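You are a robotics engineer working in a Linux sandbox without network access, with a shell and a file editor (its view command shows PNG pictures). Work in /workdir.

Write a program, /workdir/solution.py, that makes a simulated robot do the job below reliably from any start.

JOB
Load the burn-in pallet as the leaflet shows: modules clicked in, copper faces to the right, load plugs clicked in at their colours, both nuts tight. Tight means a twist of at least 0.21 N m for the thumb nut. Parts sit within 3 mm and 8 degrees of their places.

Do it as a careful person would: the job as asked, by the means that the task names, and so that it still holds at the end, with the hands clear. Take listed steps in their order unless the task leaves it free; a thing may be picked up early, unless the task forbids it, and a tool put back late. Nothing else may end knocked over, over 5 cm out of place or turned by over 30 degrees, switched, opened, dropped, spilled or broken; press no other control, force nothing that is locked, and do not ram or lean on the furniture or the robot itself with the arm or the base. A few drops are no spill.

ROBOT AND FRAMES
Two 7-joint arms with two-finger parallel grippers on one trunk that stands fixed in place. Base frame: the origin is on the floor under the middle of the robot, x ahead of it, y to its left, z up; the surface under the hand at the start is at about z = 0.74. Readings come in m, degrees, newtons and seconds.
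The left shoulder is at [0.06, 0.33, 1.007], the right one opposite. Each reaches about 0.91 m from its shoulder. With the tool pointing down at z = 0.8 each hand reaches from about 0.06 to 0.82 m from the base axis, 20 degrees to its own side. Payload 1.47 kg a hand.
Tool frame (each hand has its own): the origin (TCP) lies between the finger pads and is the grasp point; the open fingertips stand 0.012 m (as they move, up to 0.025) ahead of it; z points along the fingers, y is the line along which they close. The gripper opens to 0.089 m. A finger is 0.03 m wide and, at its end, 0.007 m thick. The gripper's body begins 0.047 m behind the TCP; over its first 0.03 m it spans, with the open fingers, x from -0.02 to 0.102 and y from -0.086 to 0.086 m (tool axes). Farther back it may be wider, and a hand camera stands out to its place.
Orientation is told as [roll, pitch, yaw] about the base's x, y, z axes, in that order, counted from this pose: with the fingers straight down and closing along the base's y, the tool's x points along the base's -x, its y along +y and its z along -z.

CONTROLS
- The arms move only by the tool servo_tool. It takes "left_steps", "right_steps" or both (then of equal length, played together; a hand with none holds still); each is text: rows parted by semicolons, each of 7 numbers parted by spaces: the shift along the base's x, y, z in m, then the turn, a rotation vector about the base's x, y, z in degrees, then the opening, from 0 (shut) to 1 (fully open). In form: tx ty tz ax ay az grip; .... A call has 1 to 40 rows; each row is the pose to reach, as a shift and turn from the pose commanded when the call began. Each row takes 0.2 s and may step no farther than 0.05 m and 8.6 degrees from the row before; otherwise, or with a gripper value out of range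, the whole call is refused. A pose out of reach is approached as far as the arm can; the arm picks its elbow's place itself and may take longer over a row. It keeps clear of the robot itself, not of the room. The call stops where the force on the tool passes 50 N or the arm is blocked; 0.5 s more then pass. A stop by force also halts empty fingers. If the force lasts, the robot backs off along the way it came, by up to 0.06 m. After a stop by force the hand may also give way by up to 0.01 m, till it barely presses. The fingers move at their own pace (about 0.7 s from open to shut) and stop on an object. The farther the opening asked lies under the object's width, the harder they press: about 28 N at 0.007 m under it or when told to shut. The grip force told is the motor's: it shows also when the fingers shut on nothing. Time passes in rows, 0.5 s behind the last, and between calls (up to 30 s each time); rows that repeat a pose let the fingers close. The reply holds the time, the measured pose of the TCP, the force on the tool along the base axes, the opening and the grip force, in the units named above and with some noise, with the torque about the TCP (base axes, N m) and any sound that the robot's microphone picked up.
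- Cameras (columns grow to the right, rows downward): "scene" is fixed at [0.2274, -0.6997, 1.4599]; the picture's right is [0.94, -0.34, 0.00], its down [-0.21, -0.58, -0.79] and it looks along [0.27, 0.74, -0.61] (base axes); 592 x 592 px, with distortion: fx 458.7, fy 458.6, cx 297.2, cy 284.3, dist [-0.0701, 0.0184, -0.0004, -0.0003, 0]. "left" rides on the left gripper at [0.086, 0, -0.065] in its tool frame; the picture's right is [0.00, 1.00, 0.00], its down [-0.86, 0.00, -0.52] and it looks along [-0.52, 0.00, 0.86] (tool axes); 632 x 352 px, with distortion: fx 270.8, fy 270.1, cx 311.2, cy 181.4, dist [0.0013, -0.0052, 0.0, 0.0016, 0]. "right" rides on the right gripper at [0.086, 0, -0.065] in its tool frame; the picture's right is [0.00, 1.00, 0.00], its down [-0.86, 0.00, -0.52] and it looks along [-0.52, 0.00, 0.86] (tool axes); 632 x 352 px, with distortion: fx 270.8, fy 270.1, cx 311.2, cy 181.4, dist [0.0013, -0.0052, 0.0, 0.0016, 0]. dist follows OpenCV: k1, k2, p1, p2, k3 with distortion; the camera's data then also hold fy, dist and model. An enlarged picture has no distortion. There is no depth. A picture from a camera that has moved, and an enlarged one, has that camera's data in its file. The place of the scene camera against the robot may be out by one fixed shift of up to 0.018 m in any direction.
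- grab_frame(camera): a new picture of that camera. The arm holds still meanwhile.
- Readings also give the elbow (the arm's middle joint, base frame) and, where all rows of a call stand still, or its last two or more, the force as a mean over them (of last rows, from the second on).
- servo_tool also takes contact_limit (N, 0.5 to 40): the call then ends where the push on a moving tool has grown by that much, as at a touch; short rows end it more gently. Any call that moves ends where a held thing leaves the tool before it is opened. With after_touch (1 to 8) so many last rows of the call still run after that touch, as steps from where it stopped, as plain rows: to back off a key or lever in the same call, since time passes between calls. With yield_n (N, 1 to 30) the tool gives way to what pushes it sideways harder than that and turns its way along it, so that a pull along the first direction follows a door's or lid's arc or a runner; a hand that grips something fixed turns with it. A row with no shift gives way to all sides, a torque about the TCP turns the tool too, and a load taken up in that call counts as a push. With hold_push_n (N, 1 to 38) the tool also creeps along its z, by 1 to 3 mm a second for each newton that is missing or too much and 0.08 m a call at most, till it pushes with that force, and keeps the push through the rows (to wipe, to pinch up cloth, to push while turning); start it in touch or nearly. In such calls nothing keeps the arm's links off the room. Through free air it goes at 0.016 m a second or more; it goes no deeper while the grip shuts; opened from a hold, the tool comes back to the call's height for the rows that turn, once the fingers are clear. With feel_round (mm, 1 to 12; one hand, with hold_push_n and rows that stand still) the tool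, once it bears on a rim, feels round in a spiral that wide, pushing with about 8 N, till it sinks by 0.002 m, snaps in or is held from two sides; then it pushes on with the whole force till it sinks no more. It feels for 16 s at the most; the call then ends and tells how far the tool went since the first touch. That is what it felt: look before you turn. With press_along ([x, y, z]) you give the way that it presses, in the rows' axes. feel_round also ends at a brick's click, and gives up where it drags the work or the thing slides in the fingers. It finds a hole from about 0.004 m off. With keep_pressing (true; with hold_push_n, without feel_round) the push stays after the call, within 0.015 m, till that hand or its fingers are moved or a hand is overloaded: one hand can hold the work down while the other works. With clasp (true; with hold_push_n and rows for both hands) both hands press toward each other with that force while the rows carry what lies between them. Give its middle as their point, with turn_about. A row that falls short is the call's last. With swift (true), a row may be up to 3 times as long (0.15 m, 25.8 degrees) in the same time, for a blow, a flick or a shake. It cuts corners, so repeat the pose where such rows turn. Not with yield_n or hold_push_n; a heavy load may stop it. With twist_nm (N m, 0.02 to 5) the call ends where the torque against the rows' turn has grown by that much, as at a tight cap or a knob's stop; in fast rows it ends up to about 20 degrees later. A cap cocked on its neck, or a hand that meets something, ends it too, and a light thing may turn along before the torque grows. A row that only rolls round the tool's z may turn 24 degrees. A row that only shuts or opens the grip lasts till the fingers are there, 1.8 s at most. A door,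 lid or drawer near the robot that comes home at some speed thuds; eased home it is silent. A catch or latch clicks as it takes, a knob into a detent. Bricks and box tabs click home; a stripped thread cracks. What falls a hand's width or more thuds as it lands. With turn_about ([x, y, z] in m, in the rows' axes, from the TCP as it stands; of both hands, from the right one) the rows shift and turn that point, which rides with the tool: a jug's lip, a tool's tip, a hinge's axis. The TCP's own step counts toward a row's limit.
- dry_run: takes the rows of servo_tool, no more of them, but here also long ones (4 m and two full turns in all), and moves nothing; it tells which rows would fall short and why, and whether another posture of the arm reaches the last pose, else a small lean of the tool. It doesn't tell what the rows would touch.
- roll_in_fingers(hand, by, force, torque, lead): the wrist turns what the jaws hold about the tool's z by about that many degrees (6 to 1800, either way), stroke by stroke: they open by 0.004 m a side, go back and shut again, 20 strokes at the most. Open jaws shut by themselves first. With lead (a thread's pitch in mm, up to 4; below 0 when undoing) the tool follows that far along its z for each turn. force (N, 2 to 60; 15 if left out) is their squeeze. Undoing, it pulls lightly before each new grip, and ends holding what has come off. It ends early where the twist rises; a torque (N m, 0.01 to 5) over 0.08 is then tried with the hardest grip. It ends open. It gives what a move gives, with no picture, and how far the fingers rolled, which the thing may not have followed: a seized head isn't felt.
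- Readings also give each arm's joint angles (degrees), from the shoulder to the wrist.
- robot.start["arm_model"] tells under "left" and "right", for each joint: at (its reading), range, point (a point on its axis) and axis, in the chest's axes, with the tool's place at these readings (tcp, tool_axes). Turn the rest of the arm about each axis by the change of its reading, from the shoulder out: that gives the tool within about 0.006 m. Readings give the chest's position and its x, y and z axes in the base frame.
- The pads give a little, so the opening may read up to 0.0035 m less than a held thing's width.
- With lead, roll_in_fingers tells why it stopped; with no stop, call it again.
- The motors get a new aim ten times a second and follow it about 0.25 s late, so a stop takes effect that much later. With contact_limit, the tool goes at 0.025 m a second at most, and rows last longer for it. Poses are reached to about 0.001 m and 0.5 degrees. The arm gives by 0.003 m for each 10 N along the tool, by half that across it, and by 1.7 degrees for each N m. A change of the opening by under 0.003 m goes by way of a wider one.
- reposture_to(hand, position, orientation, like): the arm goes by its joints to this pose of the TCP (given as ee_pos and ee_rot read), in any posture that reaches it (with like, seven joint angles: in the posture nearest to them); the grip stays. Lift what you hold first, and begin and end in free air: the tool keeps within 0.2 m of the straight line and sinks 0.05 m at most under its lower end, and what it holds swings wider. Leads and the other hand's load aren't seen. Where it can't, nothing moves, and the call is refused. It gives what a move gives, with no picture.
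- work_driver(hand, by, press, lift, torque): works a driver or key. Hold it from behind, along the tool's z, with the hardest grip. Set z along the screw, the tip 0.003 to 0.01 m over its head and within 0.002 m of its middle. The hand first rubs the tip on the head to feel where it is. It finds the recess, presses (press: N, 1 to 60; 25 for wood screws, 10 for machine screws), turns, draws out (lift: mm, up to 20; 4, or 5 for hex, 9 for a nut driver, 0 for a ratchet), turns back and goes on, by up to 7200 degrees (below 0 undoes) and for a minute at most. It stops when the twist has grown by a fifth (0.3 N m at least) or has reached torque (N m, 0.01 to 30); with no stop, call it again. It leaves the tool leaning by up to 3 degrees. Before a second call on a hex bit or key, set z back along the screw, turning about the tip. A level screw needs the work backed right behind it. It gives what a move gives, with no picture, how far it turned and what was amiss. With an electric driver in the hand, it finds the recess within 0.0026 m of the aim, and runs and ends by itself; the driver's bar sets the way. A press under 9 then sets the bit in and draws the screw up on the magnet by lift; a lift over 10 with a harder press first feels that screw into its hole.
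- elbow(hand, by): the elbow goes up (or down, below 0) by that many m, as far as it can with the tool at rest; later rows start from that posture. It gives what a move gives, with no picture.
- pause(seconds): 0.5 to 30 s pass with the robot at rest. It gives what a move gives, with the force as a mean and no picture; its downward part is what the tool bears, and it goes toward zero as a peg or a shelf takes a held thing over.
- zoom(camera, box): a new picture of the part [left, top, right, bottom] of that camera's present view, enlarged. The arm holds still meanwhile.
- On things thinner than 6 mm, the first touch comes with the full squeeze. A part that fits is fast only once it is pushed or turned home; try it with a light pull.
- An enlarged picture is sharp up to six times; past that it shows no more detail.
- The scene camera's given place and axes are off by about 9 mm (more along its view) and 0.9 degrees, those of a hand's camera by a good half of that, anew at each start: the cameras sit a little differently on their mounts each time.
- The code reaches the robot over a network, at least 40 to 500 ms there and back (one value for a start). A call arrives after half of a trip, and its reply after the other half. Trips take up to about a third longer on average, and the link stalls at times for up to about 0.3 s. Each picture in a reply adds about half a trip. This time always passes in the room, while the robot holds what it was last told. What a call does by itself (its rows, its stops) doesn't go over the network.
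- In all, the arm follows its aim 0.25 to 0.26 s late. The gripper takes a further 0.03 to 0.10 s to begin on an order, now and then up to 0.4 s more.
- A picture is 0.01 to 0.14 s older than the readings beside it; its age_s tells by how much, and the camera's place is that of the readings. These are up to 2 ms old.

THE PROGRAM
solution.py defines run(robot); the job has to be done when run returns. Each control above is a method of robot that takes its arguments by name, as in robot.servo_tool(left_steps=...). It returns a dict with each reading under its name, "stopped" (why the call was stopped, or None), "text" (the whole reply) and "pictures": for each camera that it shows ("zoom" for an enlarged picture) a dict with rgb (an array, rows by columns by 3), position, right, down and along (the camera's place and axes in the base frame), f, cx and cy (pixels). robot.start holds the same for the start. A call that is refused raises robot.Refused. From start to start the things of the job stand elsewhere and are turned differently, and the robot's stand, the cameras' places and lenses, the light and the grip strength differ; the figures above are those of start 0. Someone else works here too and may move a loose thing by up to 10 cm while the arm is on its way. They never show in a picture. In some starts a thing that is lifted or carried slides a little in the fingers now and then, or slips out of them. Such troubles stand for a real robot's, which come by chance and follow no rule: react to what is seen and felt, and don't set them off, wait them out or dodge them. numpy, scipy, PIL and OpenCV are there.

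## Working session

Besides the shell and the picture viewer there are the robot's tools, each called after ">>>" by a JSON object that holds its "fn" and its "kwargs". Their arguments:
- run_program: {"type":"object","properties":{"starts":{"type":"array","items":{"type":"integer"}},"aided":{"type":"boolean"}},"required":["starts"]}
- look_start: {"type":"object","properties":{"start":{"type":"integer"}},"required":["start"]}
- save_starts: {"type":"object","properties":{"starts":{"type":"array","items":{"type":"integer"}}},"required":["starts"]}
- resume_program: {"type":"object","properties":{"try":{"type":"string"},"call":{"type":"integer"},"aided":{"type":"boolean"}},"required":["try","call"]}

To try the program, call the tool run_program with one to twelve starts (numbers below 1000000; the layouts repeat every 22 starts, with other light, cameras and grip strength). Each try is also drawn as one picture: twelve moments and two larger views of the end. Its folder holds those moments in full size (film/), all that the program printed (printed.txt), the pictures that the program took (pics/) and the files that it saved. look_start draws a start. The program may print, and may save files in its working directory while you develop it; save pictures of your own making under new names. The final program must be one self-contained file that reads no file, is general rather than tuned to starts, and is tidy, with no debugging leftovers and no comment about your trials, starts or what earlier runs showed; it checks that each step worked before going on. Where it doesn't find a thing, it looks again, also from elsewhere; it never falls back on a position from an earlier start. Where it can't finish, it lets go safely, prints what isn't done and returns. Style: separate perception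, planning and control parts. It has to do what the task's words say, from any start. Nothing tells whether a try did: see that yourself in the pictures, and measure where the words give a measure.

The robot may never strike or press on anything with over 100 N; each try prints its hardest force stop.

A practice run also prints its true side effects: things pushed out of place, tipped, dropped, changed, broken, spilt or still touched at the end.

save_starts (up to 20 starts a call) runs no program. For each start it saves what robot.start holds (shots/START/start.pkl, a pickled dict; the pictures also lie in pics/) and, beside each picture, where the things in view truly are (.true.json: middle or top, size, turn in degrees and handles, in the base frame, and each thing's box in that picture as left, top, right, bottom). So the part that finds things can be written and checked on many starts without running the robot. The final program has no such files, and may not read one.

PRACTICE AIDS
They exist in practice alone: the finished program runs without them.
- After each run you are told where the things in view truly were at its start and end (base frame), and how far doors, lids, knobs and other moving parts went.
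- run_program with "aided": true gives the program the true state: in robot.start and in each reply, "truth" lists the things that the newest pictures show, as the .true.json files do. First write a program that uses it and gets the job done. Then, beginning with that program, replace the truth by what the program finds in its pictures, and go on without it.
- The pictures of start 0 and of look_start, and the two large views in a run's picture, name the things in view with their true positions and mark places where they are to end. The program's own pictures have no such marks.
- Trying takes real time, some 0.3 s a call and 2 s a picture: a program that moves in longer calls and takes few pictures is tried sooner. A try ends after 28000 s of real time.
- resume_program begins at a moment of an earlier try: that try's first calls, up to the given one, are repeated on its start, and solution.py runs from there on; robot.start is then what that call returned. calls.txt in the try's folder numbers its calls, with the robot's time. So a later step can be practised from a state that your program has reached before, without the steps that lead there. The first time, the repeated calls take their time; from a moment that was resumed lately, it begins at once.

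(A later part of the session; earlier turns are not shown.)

View /tmp/ends.png

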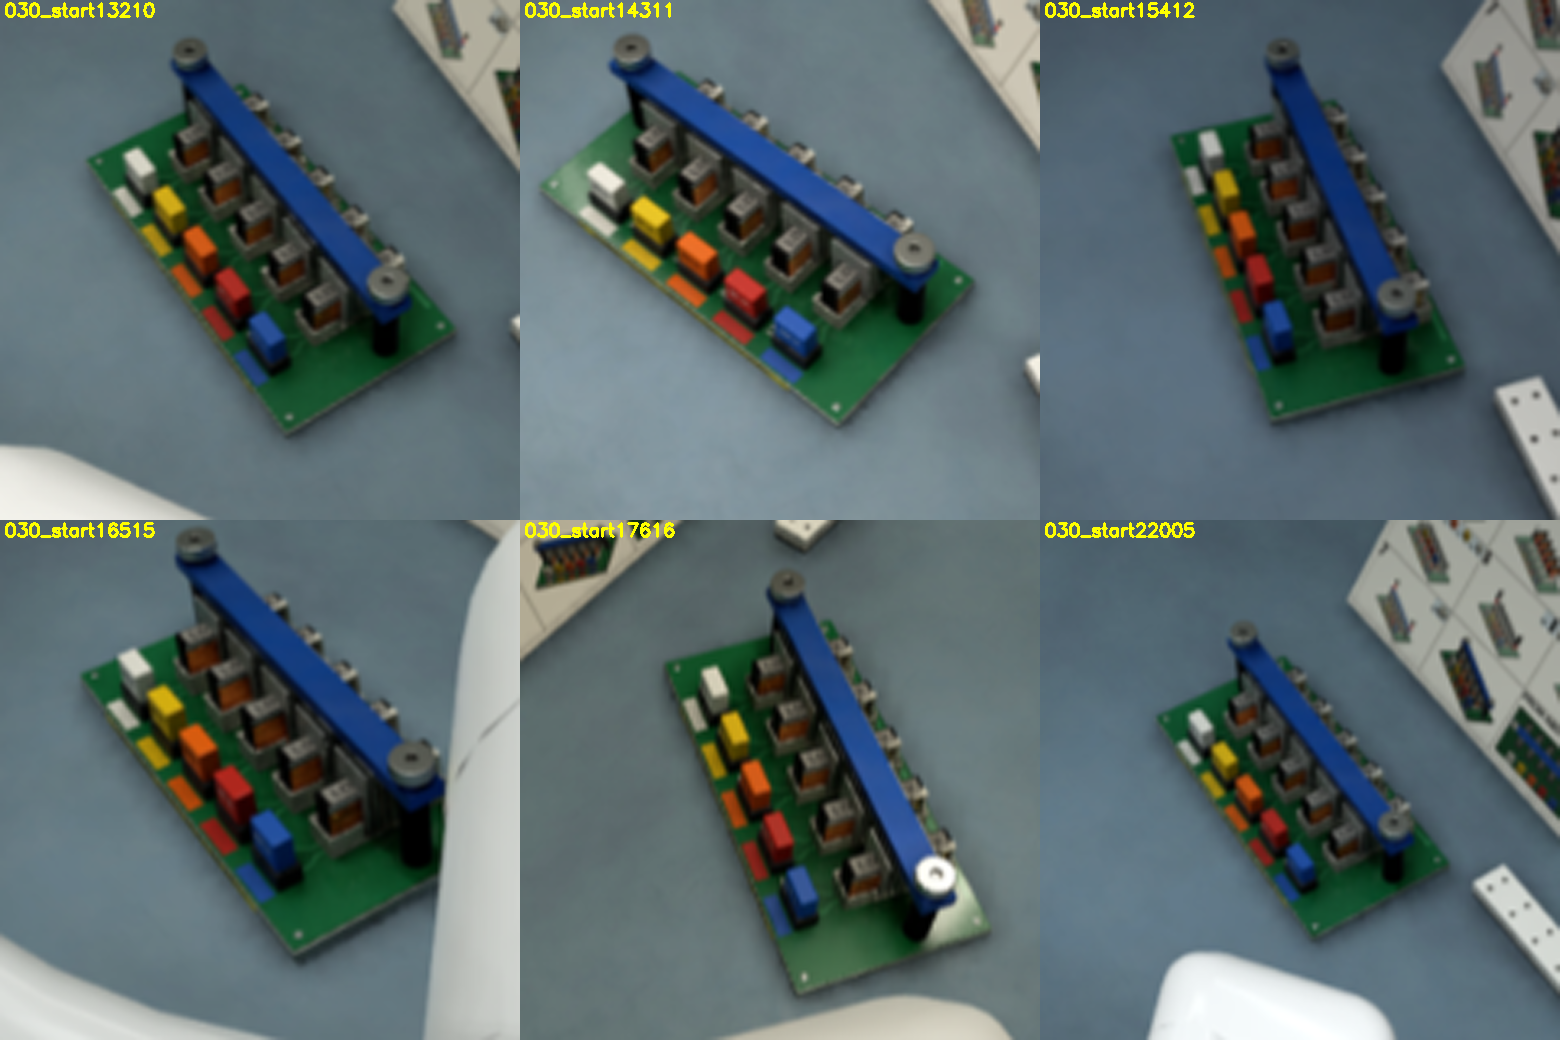

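View /tmp/lasts.png

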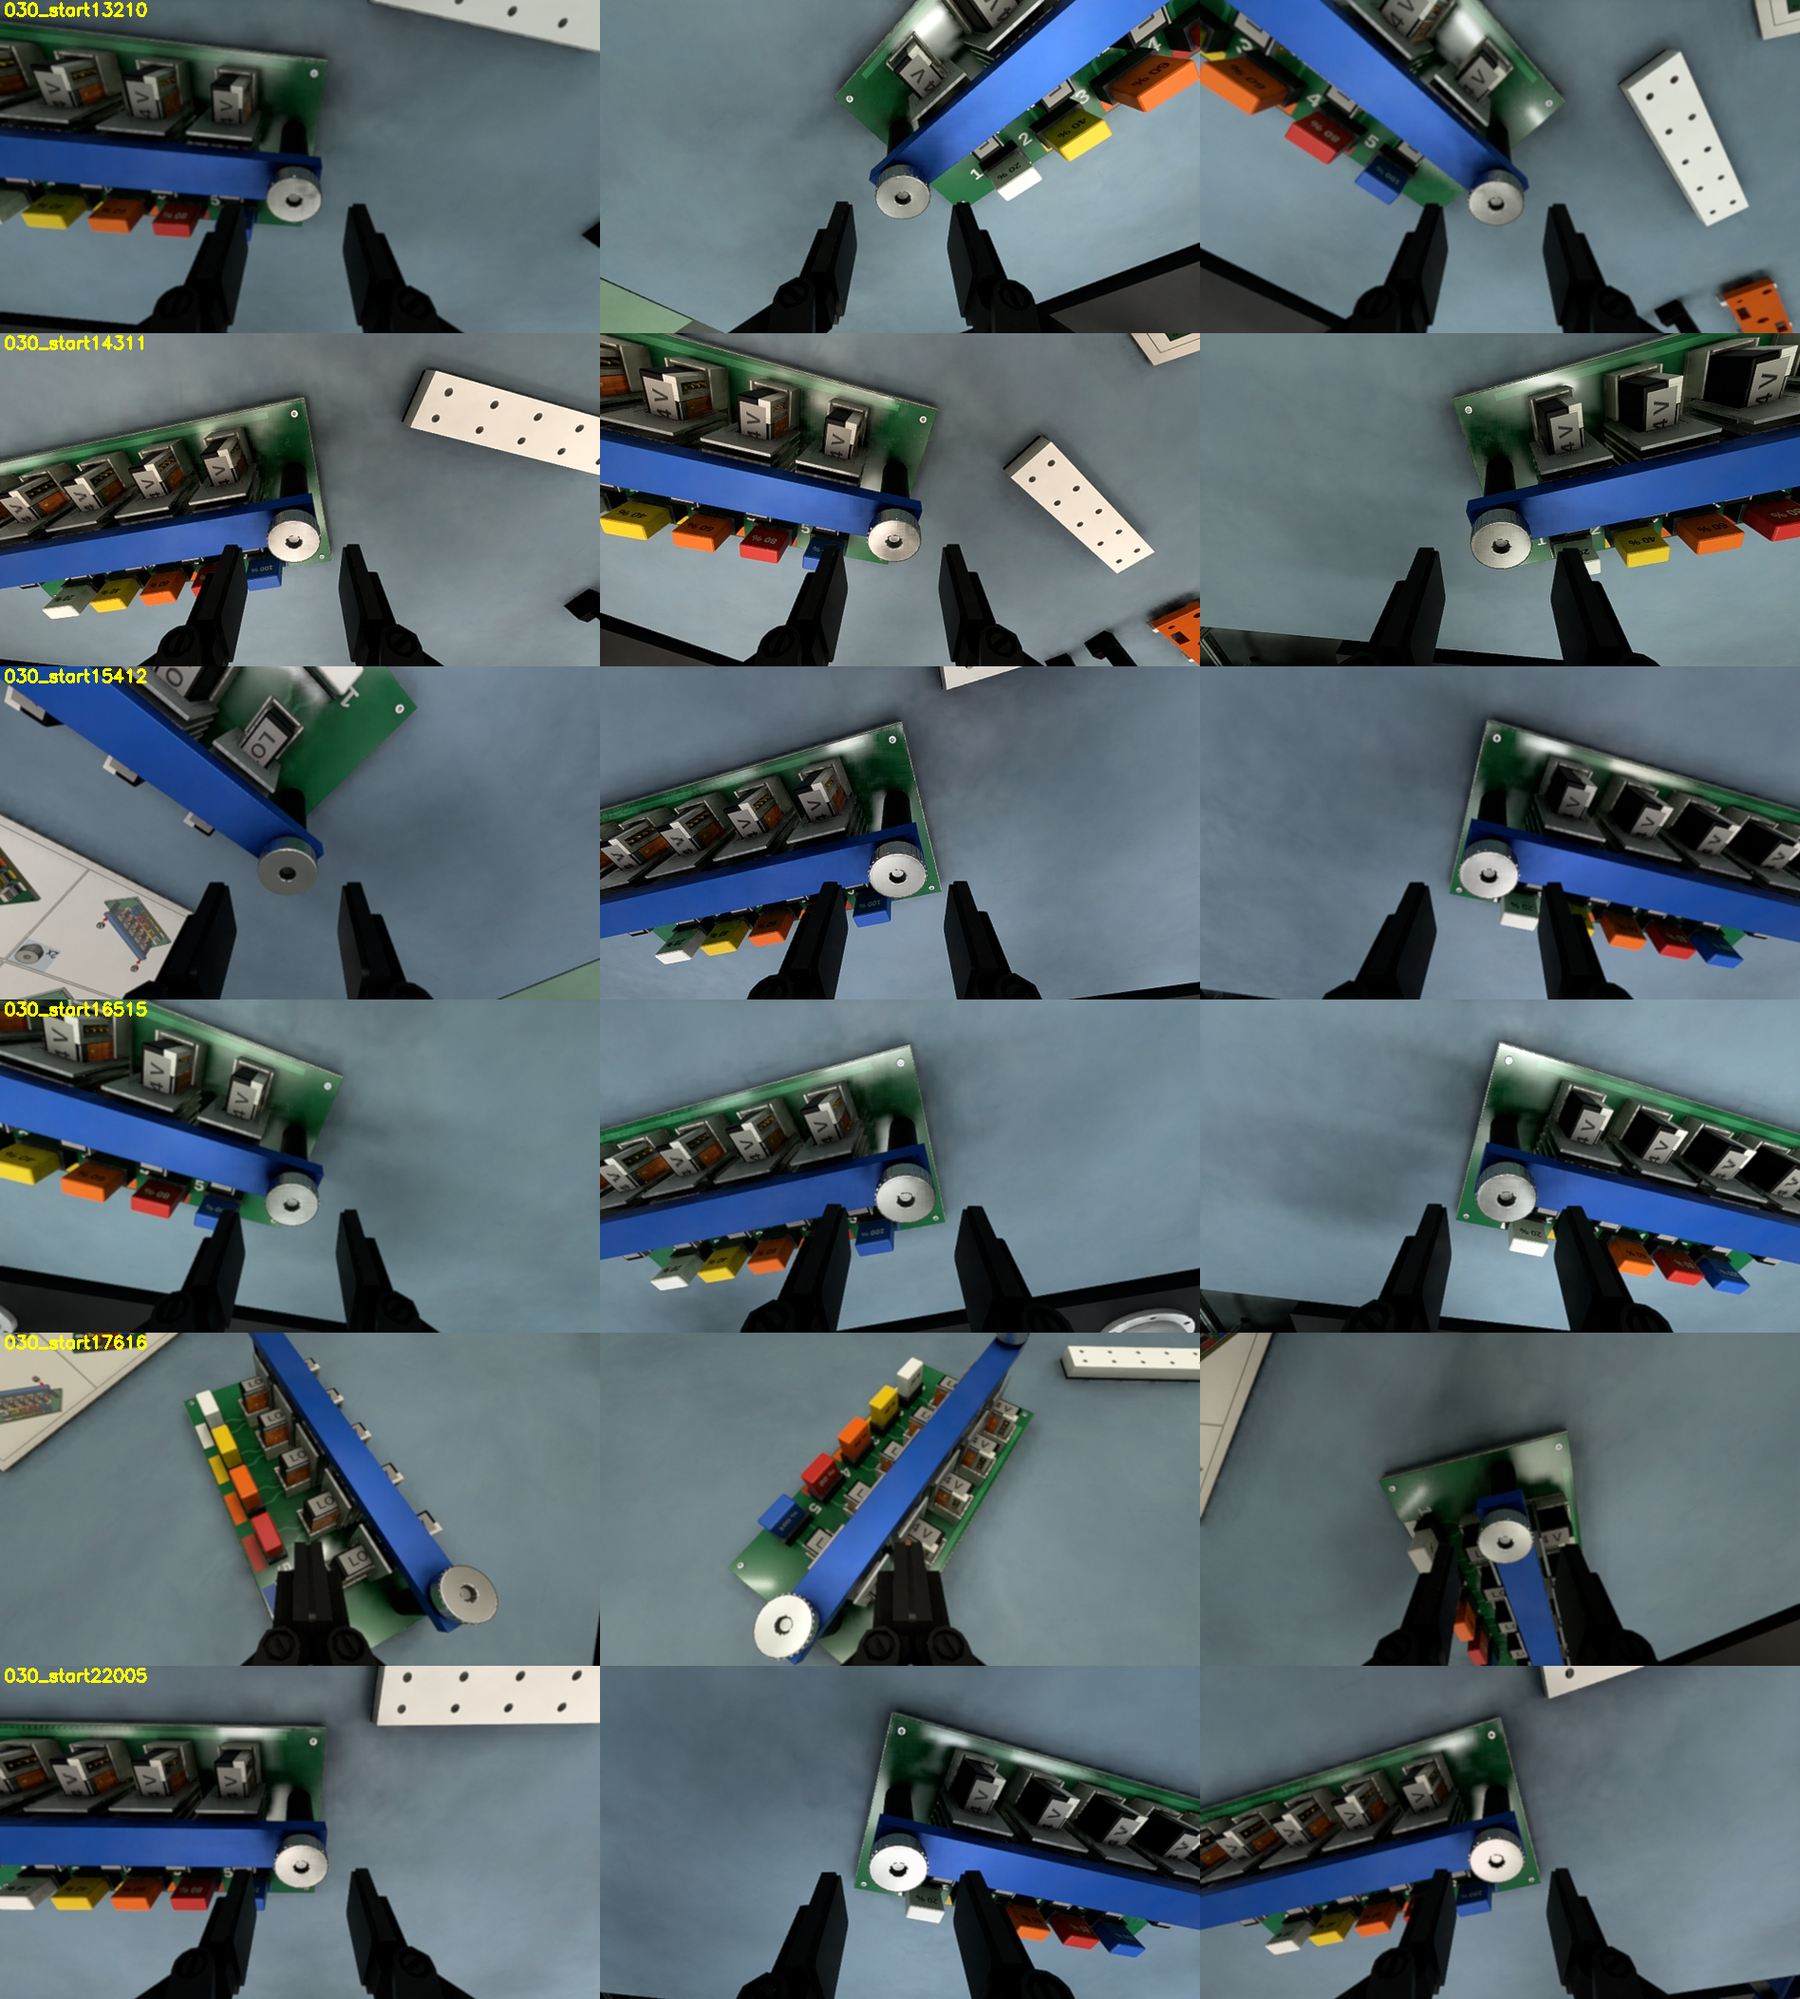

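```bash
cd /workdir && cat src/56_handler.py
```

```text
# =============================================================================
# Control: handling a part
# =============================================================================

AS_PLANNED = 0.004
SEATED, NEARLY_SEATED = 0.002, 0.012
TIGHTENING_TORQUE, PROOF_TORQUE = 0.3, 0.28
PRESSING_FORCE, NUDGING_FORCE = 3.5, 8.0


class Handler:
    """Picks parts up, and puts them into their seats or down on the bench."""

    def __init__(self, mover, scout):
        self.mover, self.scout = mover, scout

    @property
    def bench(self):
        return self.mover.bench

    @property
    def arm(self):
        return self.mover.arm

    def run(self, thing, carry, x):
        """Do one carry, toward the seat at x. A reach that fails is noted, so that the next plan tries another."""
        try:
            pick = self.take_hold(thing, carry)
            if pick:
                self.deliver(thing, pick, carry, x)
        except Mishap:
            self.bench.failed_reaches.append((carry.place if self.mover.load else carry.pick).tool)
            raise

    def deliver(self, thing, pick, carry, x):
        if carry.use == "slide":
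            self.slide(carry)
        elif thing.kind is NUT and self.bench.is_in_seat(thing) and self.is_fast():
            self.let_go(pick, self.bench.pallet)
        else:
            self.mover.rise(0.02)
            if carry.use == "fit":
                self.fit(carry.place, x)
            else:
                self.set_down(carry.place)

    def lose(self, thing, what):
        """Give up on where a thing is: it has to be found anew."""
        self.bench.forget(thing)
        self.bench.misses.append(thing.middle)
        raise Mishap(what, thing.middle)

    def nudge(self, thing):
        """Shift a part that cannot be picked up as it lies, and give up on where it is."""
        if stroke := Nudger(self.bench, thing).plan():
            self.bench.failed_reaches.append(stroke.start)
            arm = self.mover.use(stroke.hand)
            arm.opening = 0.0
            self.mover.hover(stroke.start)
            self.scout.sight(thing, [arm.look()])
            if self.lower(stroke.start, FINE * np.arange(3, -12 if stroke.presses else -1, -1)) < LEAST_DEPTH:
                start = arm.target.raised(-stroke.presses * PRESSING_FORCE / STIFFNESS)
                arm.follow([start], FINE)
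                arm.creep([start.shifted(stroke.shift)] * 2, NUDGING_FORCE)
                arm.follow([arm.target.shifted(FINE * (Z_AXIS if stroke.presses else -unit(stroke.shift)))], FINE)
            self.mover.rise(HOVER)
        self.lose(thing, f"the {thing} could not be picked up as it lay")

    def take_hold(self, thing, carry):
        """Shut the fingers on a part; returns the stop, or None if the part lies too far from where it was planned for."""
        mover, before = self.mover, thing.pose
        if thing.kind is BAR:
            self.scout.sight(thing, self.scout.look_round(thing.middle, 2))
        arm = mover.use(carry.hand)
        arm.opening = carry.pick.opening
        mover.hover(carry.pick.moved(thing.pose * before.inverse()).gate, 0.0)
        self.scout.sight(thing, [arm.look()])
        if farthest_move(thing.kind, before, thing.pose) > AS_PLANNED:
            return None
        pick = carry.pick.moved(thing.pose * before.inverse())
        if not mover.reach_in(pick):
            mover.withdraw(pick)
            self.lose(thing, f"the hand met something on its way to the {thing}")
        arm.set_fingers(0.0)
        view = arm.look()
        if abs(arm.width - carry.width) > 0.003:
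            mover.withdraw(pick)
            self.lose(thing, f"the fingers missed the {thing}")
        held = squared_by_pads(carry.grasp.inverse(), view.tool.inverse() * pick.part)
        thing.holder, mover.load = None, Load(thing, arm.width, held, learn_looks(thing.kind, held, view))
        return pick

    def look_at_load(self):
        """Take a picture, and note how the load has slid in the fingers; returns the picture."""
        load, view = self.mover.load, self.arm.look()
        load.held = pose_in_fingers(load.looks, load.held, view)
        self.mover.check_load()
        return view

    def line_up(self, stop, x=None):
        """Hover over a stop, on the bench or in the seat at x; returns it as load and pallet now are."""
        mover, load, pallet = self.mover, self.mover.load, self.bench.pallet
        kind = load.thing.kind
        height = HOVER if x is None else (FITTINGS[kind].entry + 10) * MM
        for _ in range(5):
            before = pallet.pose
            mover.hover(stop.tool, height)
            view = self.look_at_load()
            if x is not None and not self.bench.follow_pallet([view]):
                self.scout.find_pallet()
                mover.hover(stop.tool, height)
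            part = pallet.pose * before.inverse() * stop.part
            tool = part * load.held.inverse()
            if farthest_move(kind, stop.tool * load.held, part) < AS_PLANNED and tool.gap(stop.tool)[1] < 3:
                return Stop(part, tool, stop.opening, stop.way_out)
            planner = Planner(self.bench, load.thing)
            site = planner.site(part) if x is None else planner.seat(x)
            stop = site.stop_for(self.arm.hand, load.held.inverse(), load.width)
            if not stop:
                break
        raise Mishap(f"the {load.thing} cannot be put down as it is held", load.thing.middle)

    def let_go(self, stop, holder=None):
        thing = self.mover.load.thing
        thing.pose, thing.holder = stop.part, holder
        self.mover.withdraw(stop)

    def lower(self, tool, levels):
        """Lower the load over a tool pose through some levels, until it touches; returns how far above the pose it stops."""
        arm = self.arm
        start = arm.target.p[2] - tool.p[2]
        arm.creep([tool.raised(level) for level in (start, *(level for level in levels if level < start))])
        self.mover.check_load()
        return arm.pose.p[2] - tool.p[2]

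    def set_down(self, stop):
        thing, stop = self.mover.load.thing, self.line_up(stop)
        if self.lower(stop.tool, FINE * np.arange(3, -10, -1)) > NEARLY_SEATED:
            self.mover.rise(HOVER)
            raise Mishap(f"the {thing} met something on its way down", stop.part.p)
        self.let_go(stop)

    def slide(self, carry):
        arm, thing = self.arm, self.mover.load.thing
        start, shift = arm.target, carry.place.part.p - carry.pick.part.p
        arm.creep([start.raised(0.001), start.raised(0.001).shifted(shift), start.shifted(shift)], force=8.0)
        self.let_go(replace(carry.place, part=thing.pose.shifted((arm.target.p - start.p) * (1, 1, 0))))

    def fit(self, stop, x):
        """Put the load into the seat at x, and see that it is there."""
        thing = self.mover.load.thing
        fitting = FITTINGS[thing.kind]
        for _ in range(3):
            stop = self.line_up(stop, x)
            left = self.insert(stop.tool, fitting)
            if left < min(NEARLY_SEATED, fitting.entry * MM / 2):
                break
            self.mover.rise(fitting.entry * MM)
        else:
            raise Mishap(f"the {thing} does not go in", thing.middle)
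        if fitting.clicks:
            self.arm.bear_down()
        is_home = self.screw_on() if fitting.thread else left < SEATED
        self.let_go(replace(stop, part=stop.part.raised(-fitting.thread * MM)), self.bench.pallet)
        if not (is_home and (fitting.clicks or self.scout.sees(thing))):
            self.lose(thing, f"the {thing} is not in its seat")

    def insert(self, tool, fitting):
        """Lower the load into its seat, feeling for the way in where it bears on a rim.

        Returns how far it stays above the seat: nothing once it has clicked, and all the way if it should have.
        """
        arm, clicks, entry = self.arm, self.arm.clicks, fitting.entry * MM
        steps = FINE * np.arange(3, -5, -1)
        levels = [*(level for level in entry + steps[:6] if level > steps[0]), *steps]
        left = self.lower(tool, levels)
        for _ in range(3):
            if arm.clicks > clicks or left < SEATED:
                break
            arm.feel_round(fitting.push)
            self.mover.check_load()
            before, left = left, arm.pose.p[2] - tool.p[2]
            if arm.clicks <= clicks and left > SEATED:
                left = self.lower(arm.target.raised(-left), levels)
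            if left > before - 0.001:
                break
        if not fitting.clicks:
            return left
        if arm.clicks <= clicks and left < SEATED:
            arm.push(fitting.push)
        return 0.0 if arm.clicks > clicks else entry

    def is_fast(self):
        """Try the load with a light pull."""
        start = self.arm.target
        held_back = not self.arm.creep([start.raised(0.001 * k) for k in range(1, 7)], force=2.5)
        self.arm.creep([start])
        return held_back

    def run_down(self, degrees):
        """Turn the nut between the fingers by so much at most; returns how far until it got tight, or None."""
        turned = 0.0
        while degrees - turned > 30:
            rolled, tight = self.arm.roll(min(degrees - turned, 1800), TIGHTENING_TORQUE)
            turned += max(rolled, 90)
            if tight:
                return turned
        return None

    def screw_on(self):
        """Screw the load down its stud; True if it got tight there. A nut that binds on the way is taken off again."""
        thread, nut = 360 * FITTINGS[NUT].thread / THREAD_PITCH, self.mover.load.thing
        turned = self.run_down(thread + 720)
        if turned and turned < thread / 2:
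            self.arm.roll(-turned - 540, 2 * TIGHTENING_TORQUE)
            self.arm.set_fingers(0.0)
            if not self.is_fast():
                self.mover.rise(HOVER)
                raise Mishap(f"the {nut} binds on its thread", nut.middle)
            return False
        return turned is not None

    def prove_tight(self):
        """Turn the nut between the fingers until it stands the proof torque; True if it does."""
        return self.arm.twist(PROOF_TORQUE) or (self.run_down(1440) is not None and self.arm.twist(PROOF_TORQUE))

    def push_home(self, fitting):
        """Push the part between the fingers down; True if it clicks."""
        arm, clicks = self.arm, self.arm.clicks
        arm.set_fingers(0.0)
        arm.push(fitting.push)
        arm.bear_down()
        return arm.clicks > clicks

    def secure(self, thing):
        """Take hold of a seated part again, and turn it tight or push it home; True if that worked."""
        carry, pallet = Planner(self.bench, thing).revisit(), self.bench.pallet
        if not carry:
            return False
        before, arm = pallet.pose, self.mover.use(carry.hand)
        arm.opening = carry.pick.opening
        self.mover.hover(carry.pick.tool)
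        if not self.bench.follow_pallet([arm.look()]):
            self.scout.find_pallet()
            return False
        stop = carry.pick.moved(pallet.pose * before.inverse())
        done = self.mover.reach_in(stop) and (self.prove_tight() if thing.kind is NUT else self.push_home(FITTINGS[thing.kind]))
        self.mover.withdraw(stop)
        self.bench.failed_reaches += [stop.tool] * (not done)
        return done

    def free_hand(self):
        """Put whatever is held down, on the bare bench if it can be, and forget it; returns where it was left."""
        mover, load = self.mover, self.mover.load
        if not load:
            return []
        for _ in range(3):
            stop = mover.load and Planner(self.bench, load.thing).set_down(self.arm.hand, load.held.inverse(), load.width)
            if stop:
                try:
                    self.set_down(stop)
                except Mishap:
                    self.bench.failed_reaches.append(stop.tool)
        if mover.load:
            self.arm.creep([self.arm.target.raised(self.bench.floor - self.arm.target.p[2])])
            self.let_go(Stop(self.arm.pose * load.held, self.arm.pose, load.width + 0.01, HOVER * Z_AXIS))
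        self.bench.forget(load.thing)
        return [load.thing.middle]
```

```bash
cd /workdir && cat src/58_job.py; head -c 1500 runs/030_start14311/calls.txt; ls runs/030_start14311/pics | wc -l
```

```text
# =============================================================================
# Control: the job
# =============================================================================

SPARE_ATTEMPTS = 20


class Job:
    """The steps of the leaflet, in their order."""

    def __init__(self, robot):
        self.mover = Mover(robot)
        self.scout = Scout(self.mover)
        self.handler = Handler(self.mover, self.scout)
        self.doubts, self.tight = [], []

    @property
    def bench(self):
        return self.mover.bench

    @property
    def missing_clicks(self):
        """How many seated parts have been heard to come out of their catch again."""
        return len(self.bench.seated(MODULE, PLUG)) - sum(arm.clicks for arm in self.mover.arms.values())

    def do(self):
        for arm in self.mover.arms.values():
            arm.jump(PARKED[arm.hand])
        self.scout.survey()
        for kind in PARTS:
            self.load_all(kind)
            if kind is MODULE:
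                self.click_in(MODULE)
        for nut in self.bench.seated(NUT):
            self.tight += [nut] * any(self.attempt(NUT, self.handler.secure, nut) for _ in range(4))
        self.click_in(PLUG)

    def attempt(self, kind, action, *arguments):
        """Do something with a kind of part, after clearing up any mishap before it; None if there is a new one."""
        try:
            self.doubts += self.handler.free_hand()
            while self.doubts:
                point = self.doubts[-1]
                self.doubts = [other for other in self.doubts if np.linalg.norm((other - point)[:2]) > LOOK_REACH / 3]
                self.scout.refresh(point, kind)
            return action(*arguments)
        except Mishap as mishap:
            print(f"Trouble: {mishap}.")
            self.doubts.append(mishap.where)
            return None

    def load_all(self, kind):
        for _ in range(2 * PARTS[kind] + SPARE_ATTEMPTS):
            if self.attempt(kind, self.advance, kind):
                return
        raise Stuck(f"a {kind.name} cannot be brought to its seat")

    def advance(self, kind):
        """Bring a part into the next seat, or nearer to it, first any that lies on the pallet; True once all seats are filled."""
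        if not self.bench.empty_seats(kind):
            return True
        x, colour = next_seat(self.bench, kind)
        things = self.bench.loose(kind, colour)
        if not things:
            self.scout.find(kind, colour)
            return False
        things = list(filter(self.bench.is_on_pallet, things)) or things
        if plan := plan_next(self.bench, things, x):
            self.handler.run(*plan, x)
        else:
            self.handler.nudge(min(things, key=self.bench.misses_near))
        return False

    def click_in(self, kind):
        """Push the seated parts of a kind home once more, as long as a click is missing."""
        for thing in 2 * self.bench.seated(kind)[::-1]:
            if self.missing_clicks > 0:
                self.attempt(kind, self.handler.secure, thing)

    def not_done(self):
        if not self.bench:
            return ["everything"]
        left = [f"{len(self.bench.empty_seats(kind))} x {kind.name}" for kind in PARTS if self.bench.empty_seats(kind)]
        return left + ["clicking a part in"] * (self.missing_clicks > 0) + ["tightening the nuts"] * (len(self.tight) < PARTS[NUT])

    def finish(self):
        self.handler.free_hand()
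        self.mover.park()


def run(robot):
    job = Job(robot)
    for stage in (job.do, job.finish):
        try:
            stage()
        except Exception as trouble:
            print(f"Stopped: {trouble}.")
    print(f"Not done: {', '.join(job.not_done())}." if job.not_done() else "The pallet is loaded.")
1 3.4 s reposture_to
2 6.7 s reposture_to
3 8.9 s servo_tool
4 9.1 s zoom
5 10.7 s servo_tool
6 10.8 s zoom
7 12.7 s servo_tool
8 12.8 s zoom
9 15.2 s servo_tool
10 15.3 s zoom
11 17.2 s servo_tool
12 17.3 s zoom
13 18.9 s servo_tool
14 19.0 s zoom
15 22.1 s servo_tool
16 23.7 s reposture_to
17 25.9 s servo_tool
18 26.0 s zoom
19 27.7 s servo_tool
20 27.8 s zoom
21 29.6 s servo_tool
22 29.7 s zoom
23 32.2 s servo_tool
24 32.3 s zoom
25 34.1 s servo_tool
26 34.2 s zoom
27 35.9 s servo_tool
28 36.0 s zoom
29 39.5 s servo_tool
30 39.6 s zoom
31 43.7 s servo_tool
32 43.8 s zoom
33 47.5 s servo_tool
34 47.6 s zoom
35 51.3 s servo_tool
36 51.4 s zoom
37 57.0 s servo_tool
38 58.9 s reposture_to
39 62.5 s servo_tool
40 62.6 s zoom
41 66.7 s servo_tool
42 66.8 s zoom
43 70.5 s servo_tool
44 70.6 s zoom
45 74.2 s servo_tool
46 74.3 s zoom
47 96.8 s servo_tool
48 100.3 s servo_tool
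49 100.4 s zoom
50 103.5 s servo_tool
51 104.7 s servo_tool
52 104.8 s zoom
53 106.2 s servo_tool
54 109.8 s servo_tool
55 113.0 s servo_tool
56 113.2 s zoom
57 116.6 s servo_tool
58 120.6 s servo_tool
59 121.4 s servo_tool
60 122.6 s servo_tool
61 125.6 s servo_tool
62 129.2 s servo_tool
63 132.6 s servo_tool
64 132.7 s zoom
65 135.6 s servo_tool
66 136.8 s servo_tool
67 136.9 s zoom
68 138.4 s servo_tool
69 141.8 s servo_tool
70 145.5 s servo_tool
71 145.6 s zoom
72 148.6 s servo_tool
73 154.1 s servo_tool
74 154.9 s servo_tool
75 156.1 s servo_tool
76 158.2 s servo_tool
77 161.1 s servo_tool
78 164.3 s ser306
```

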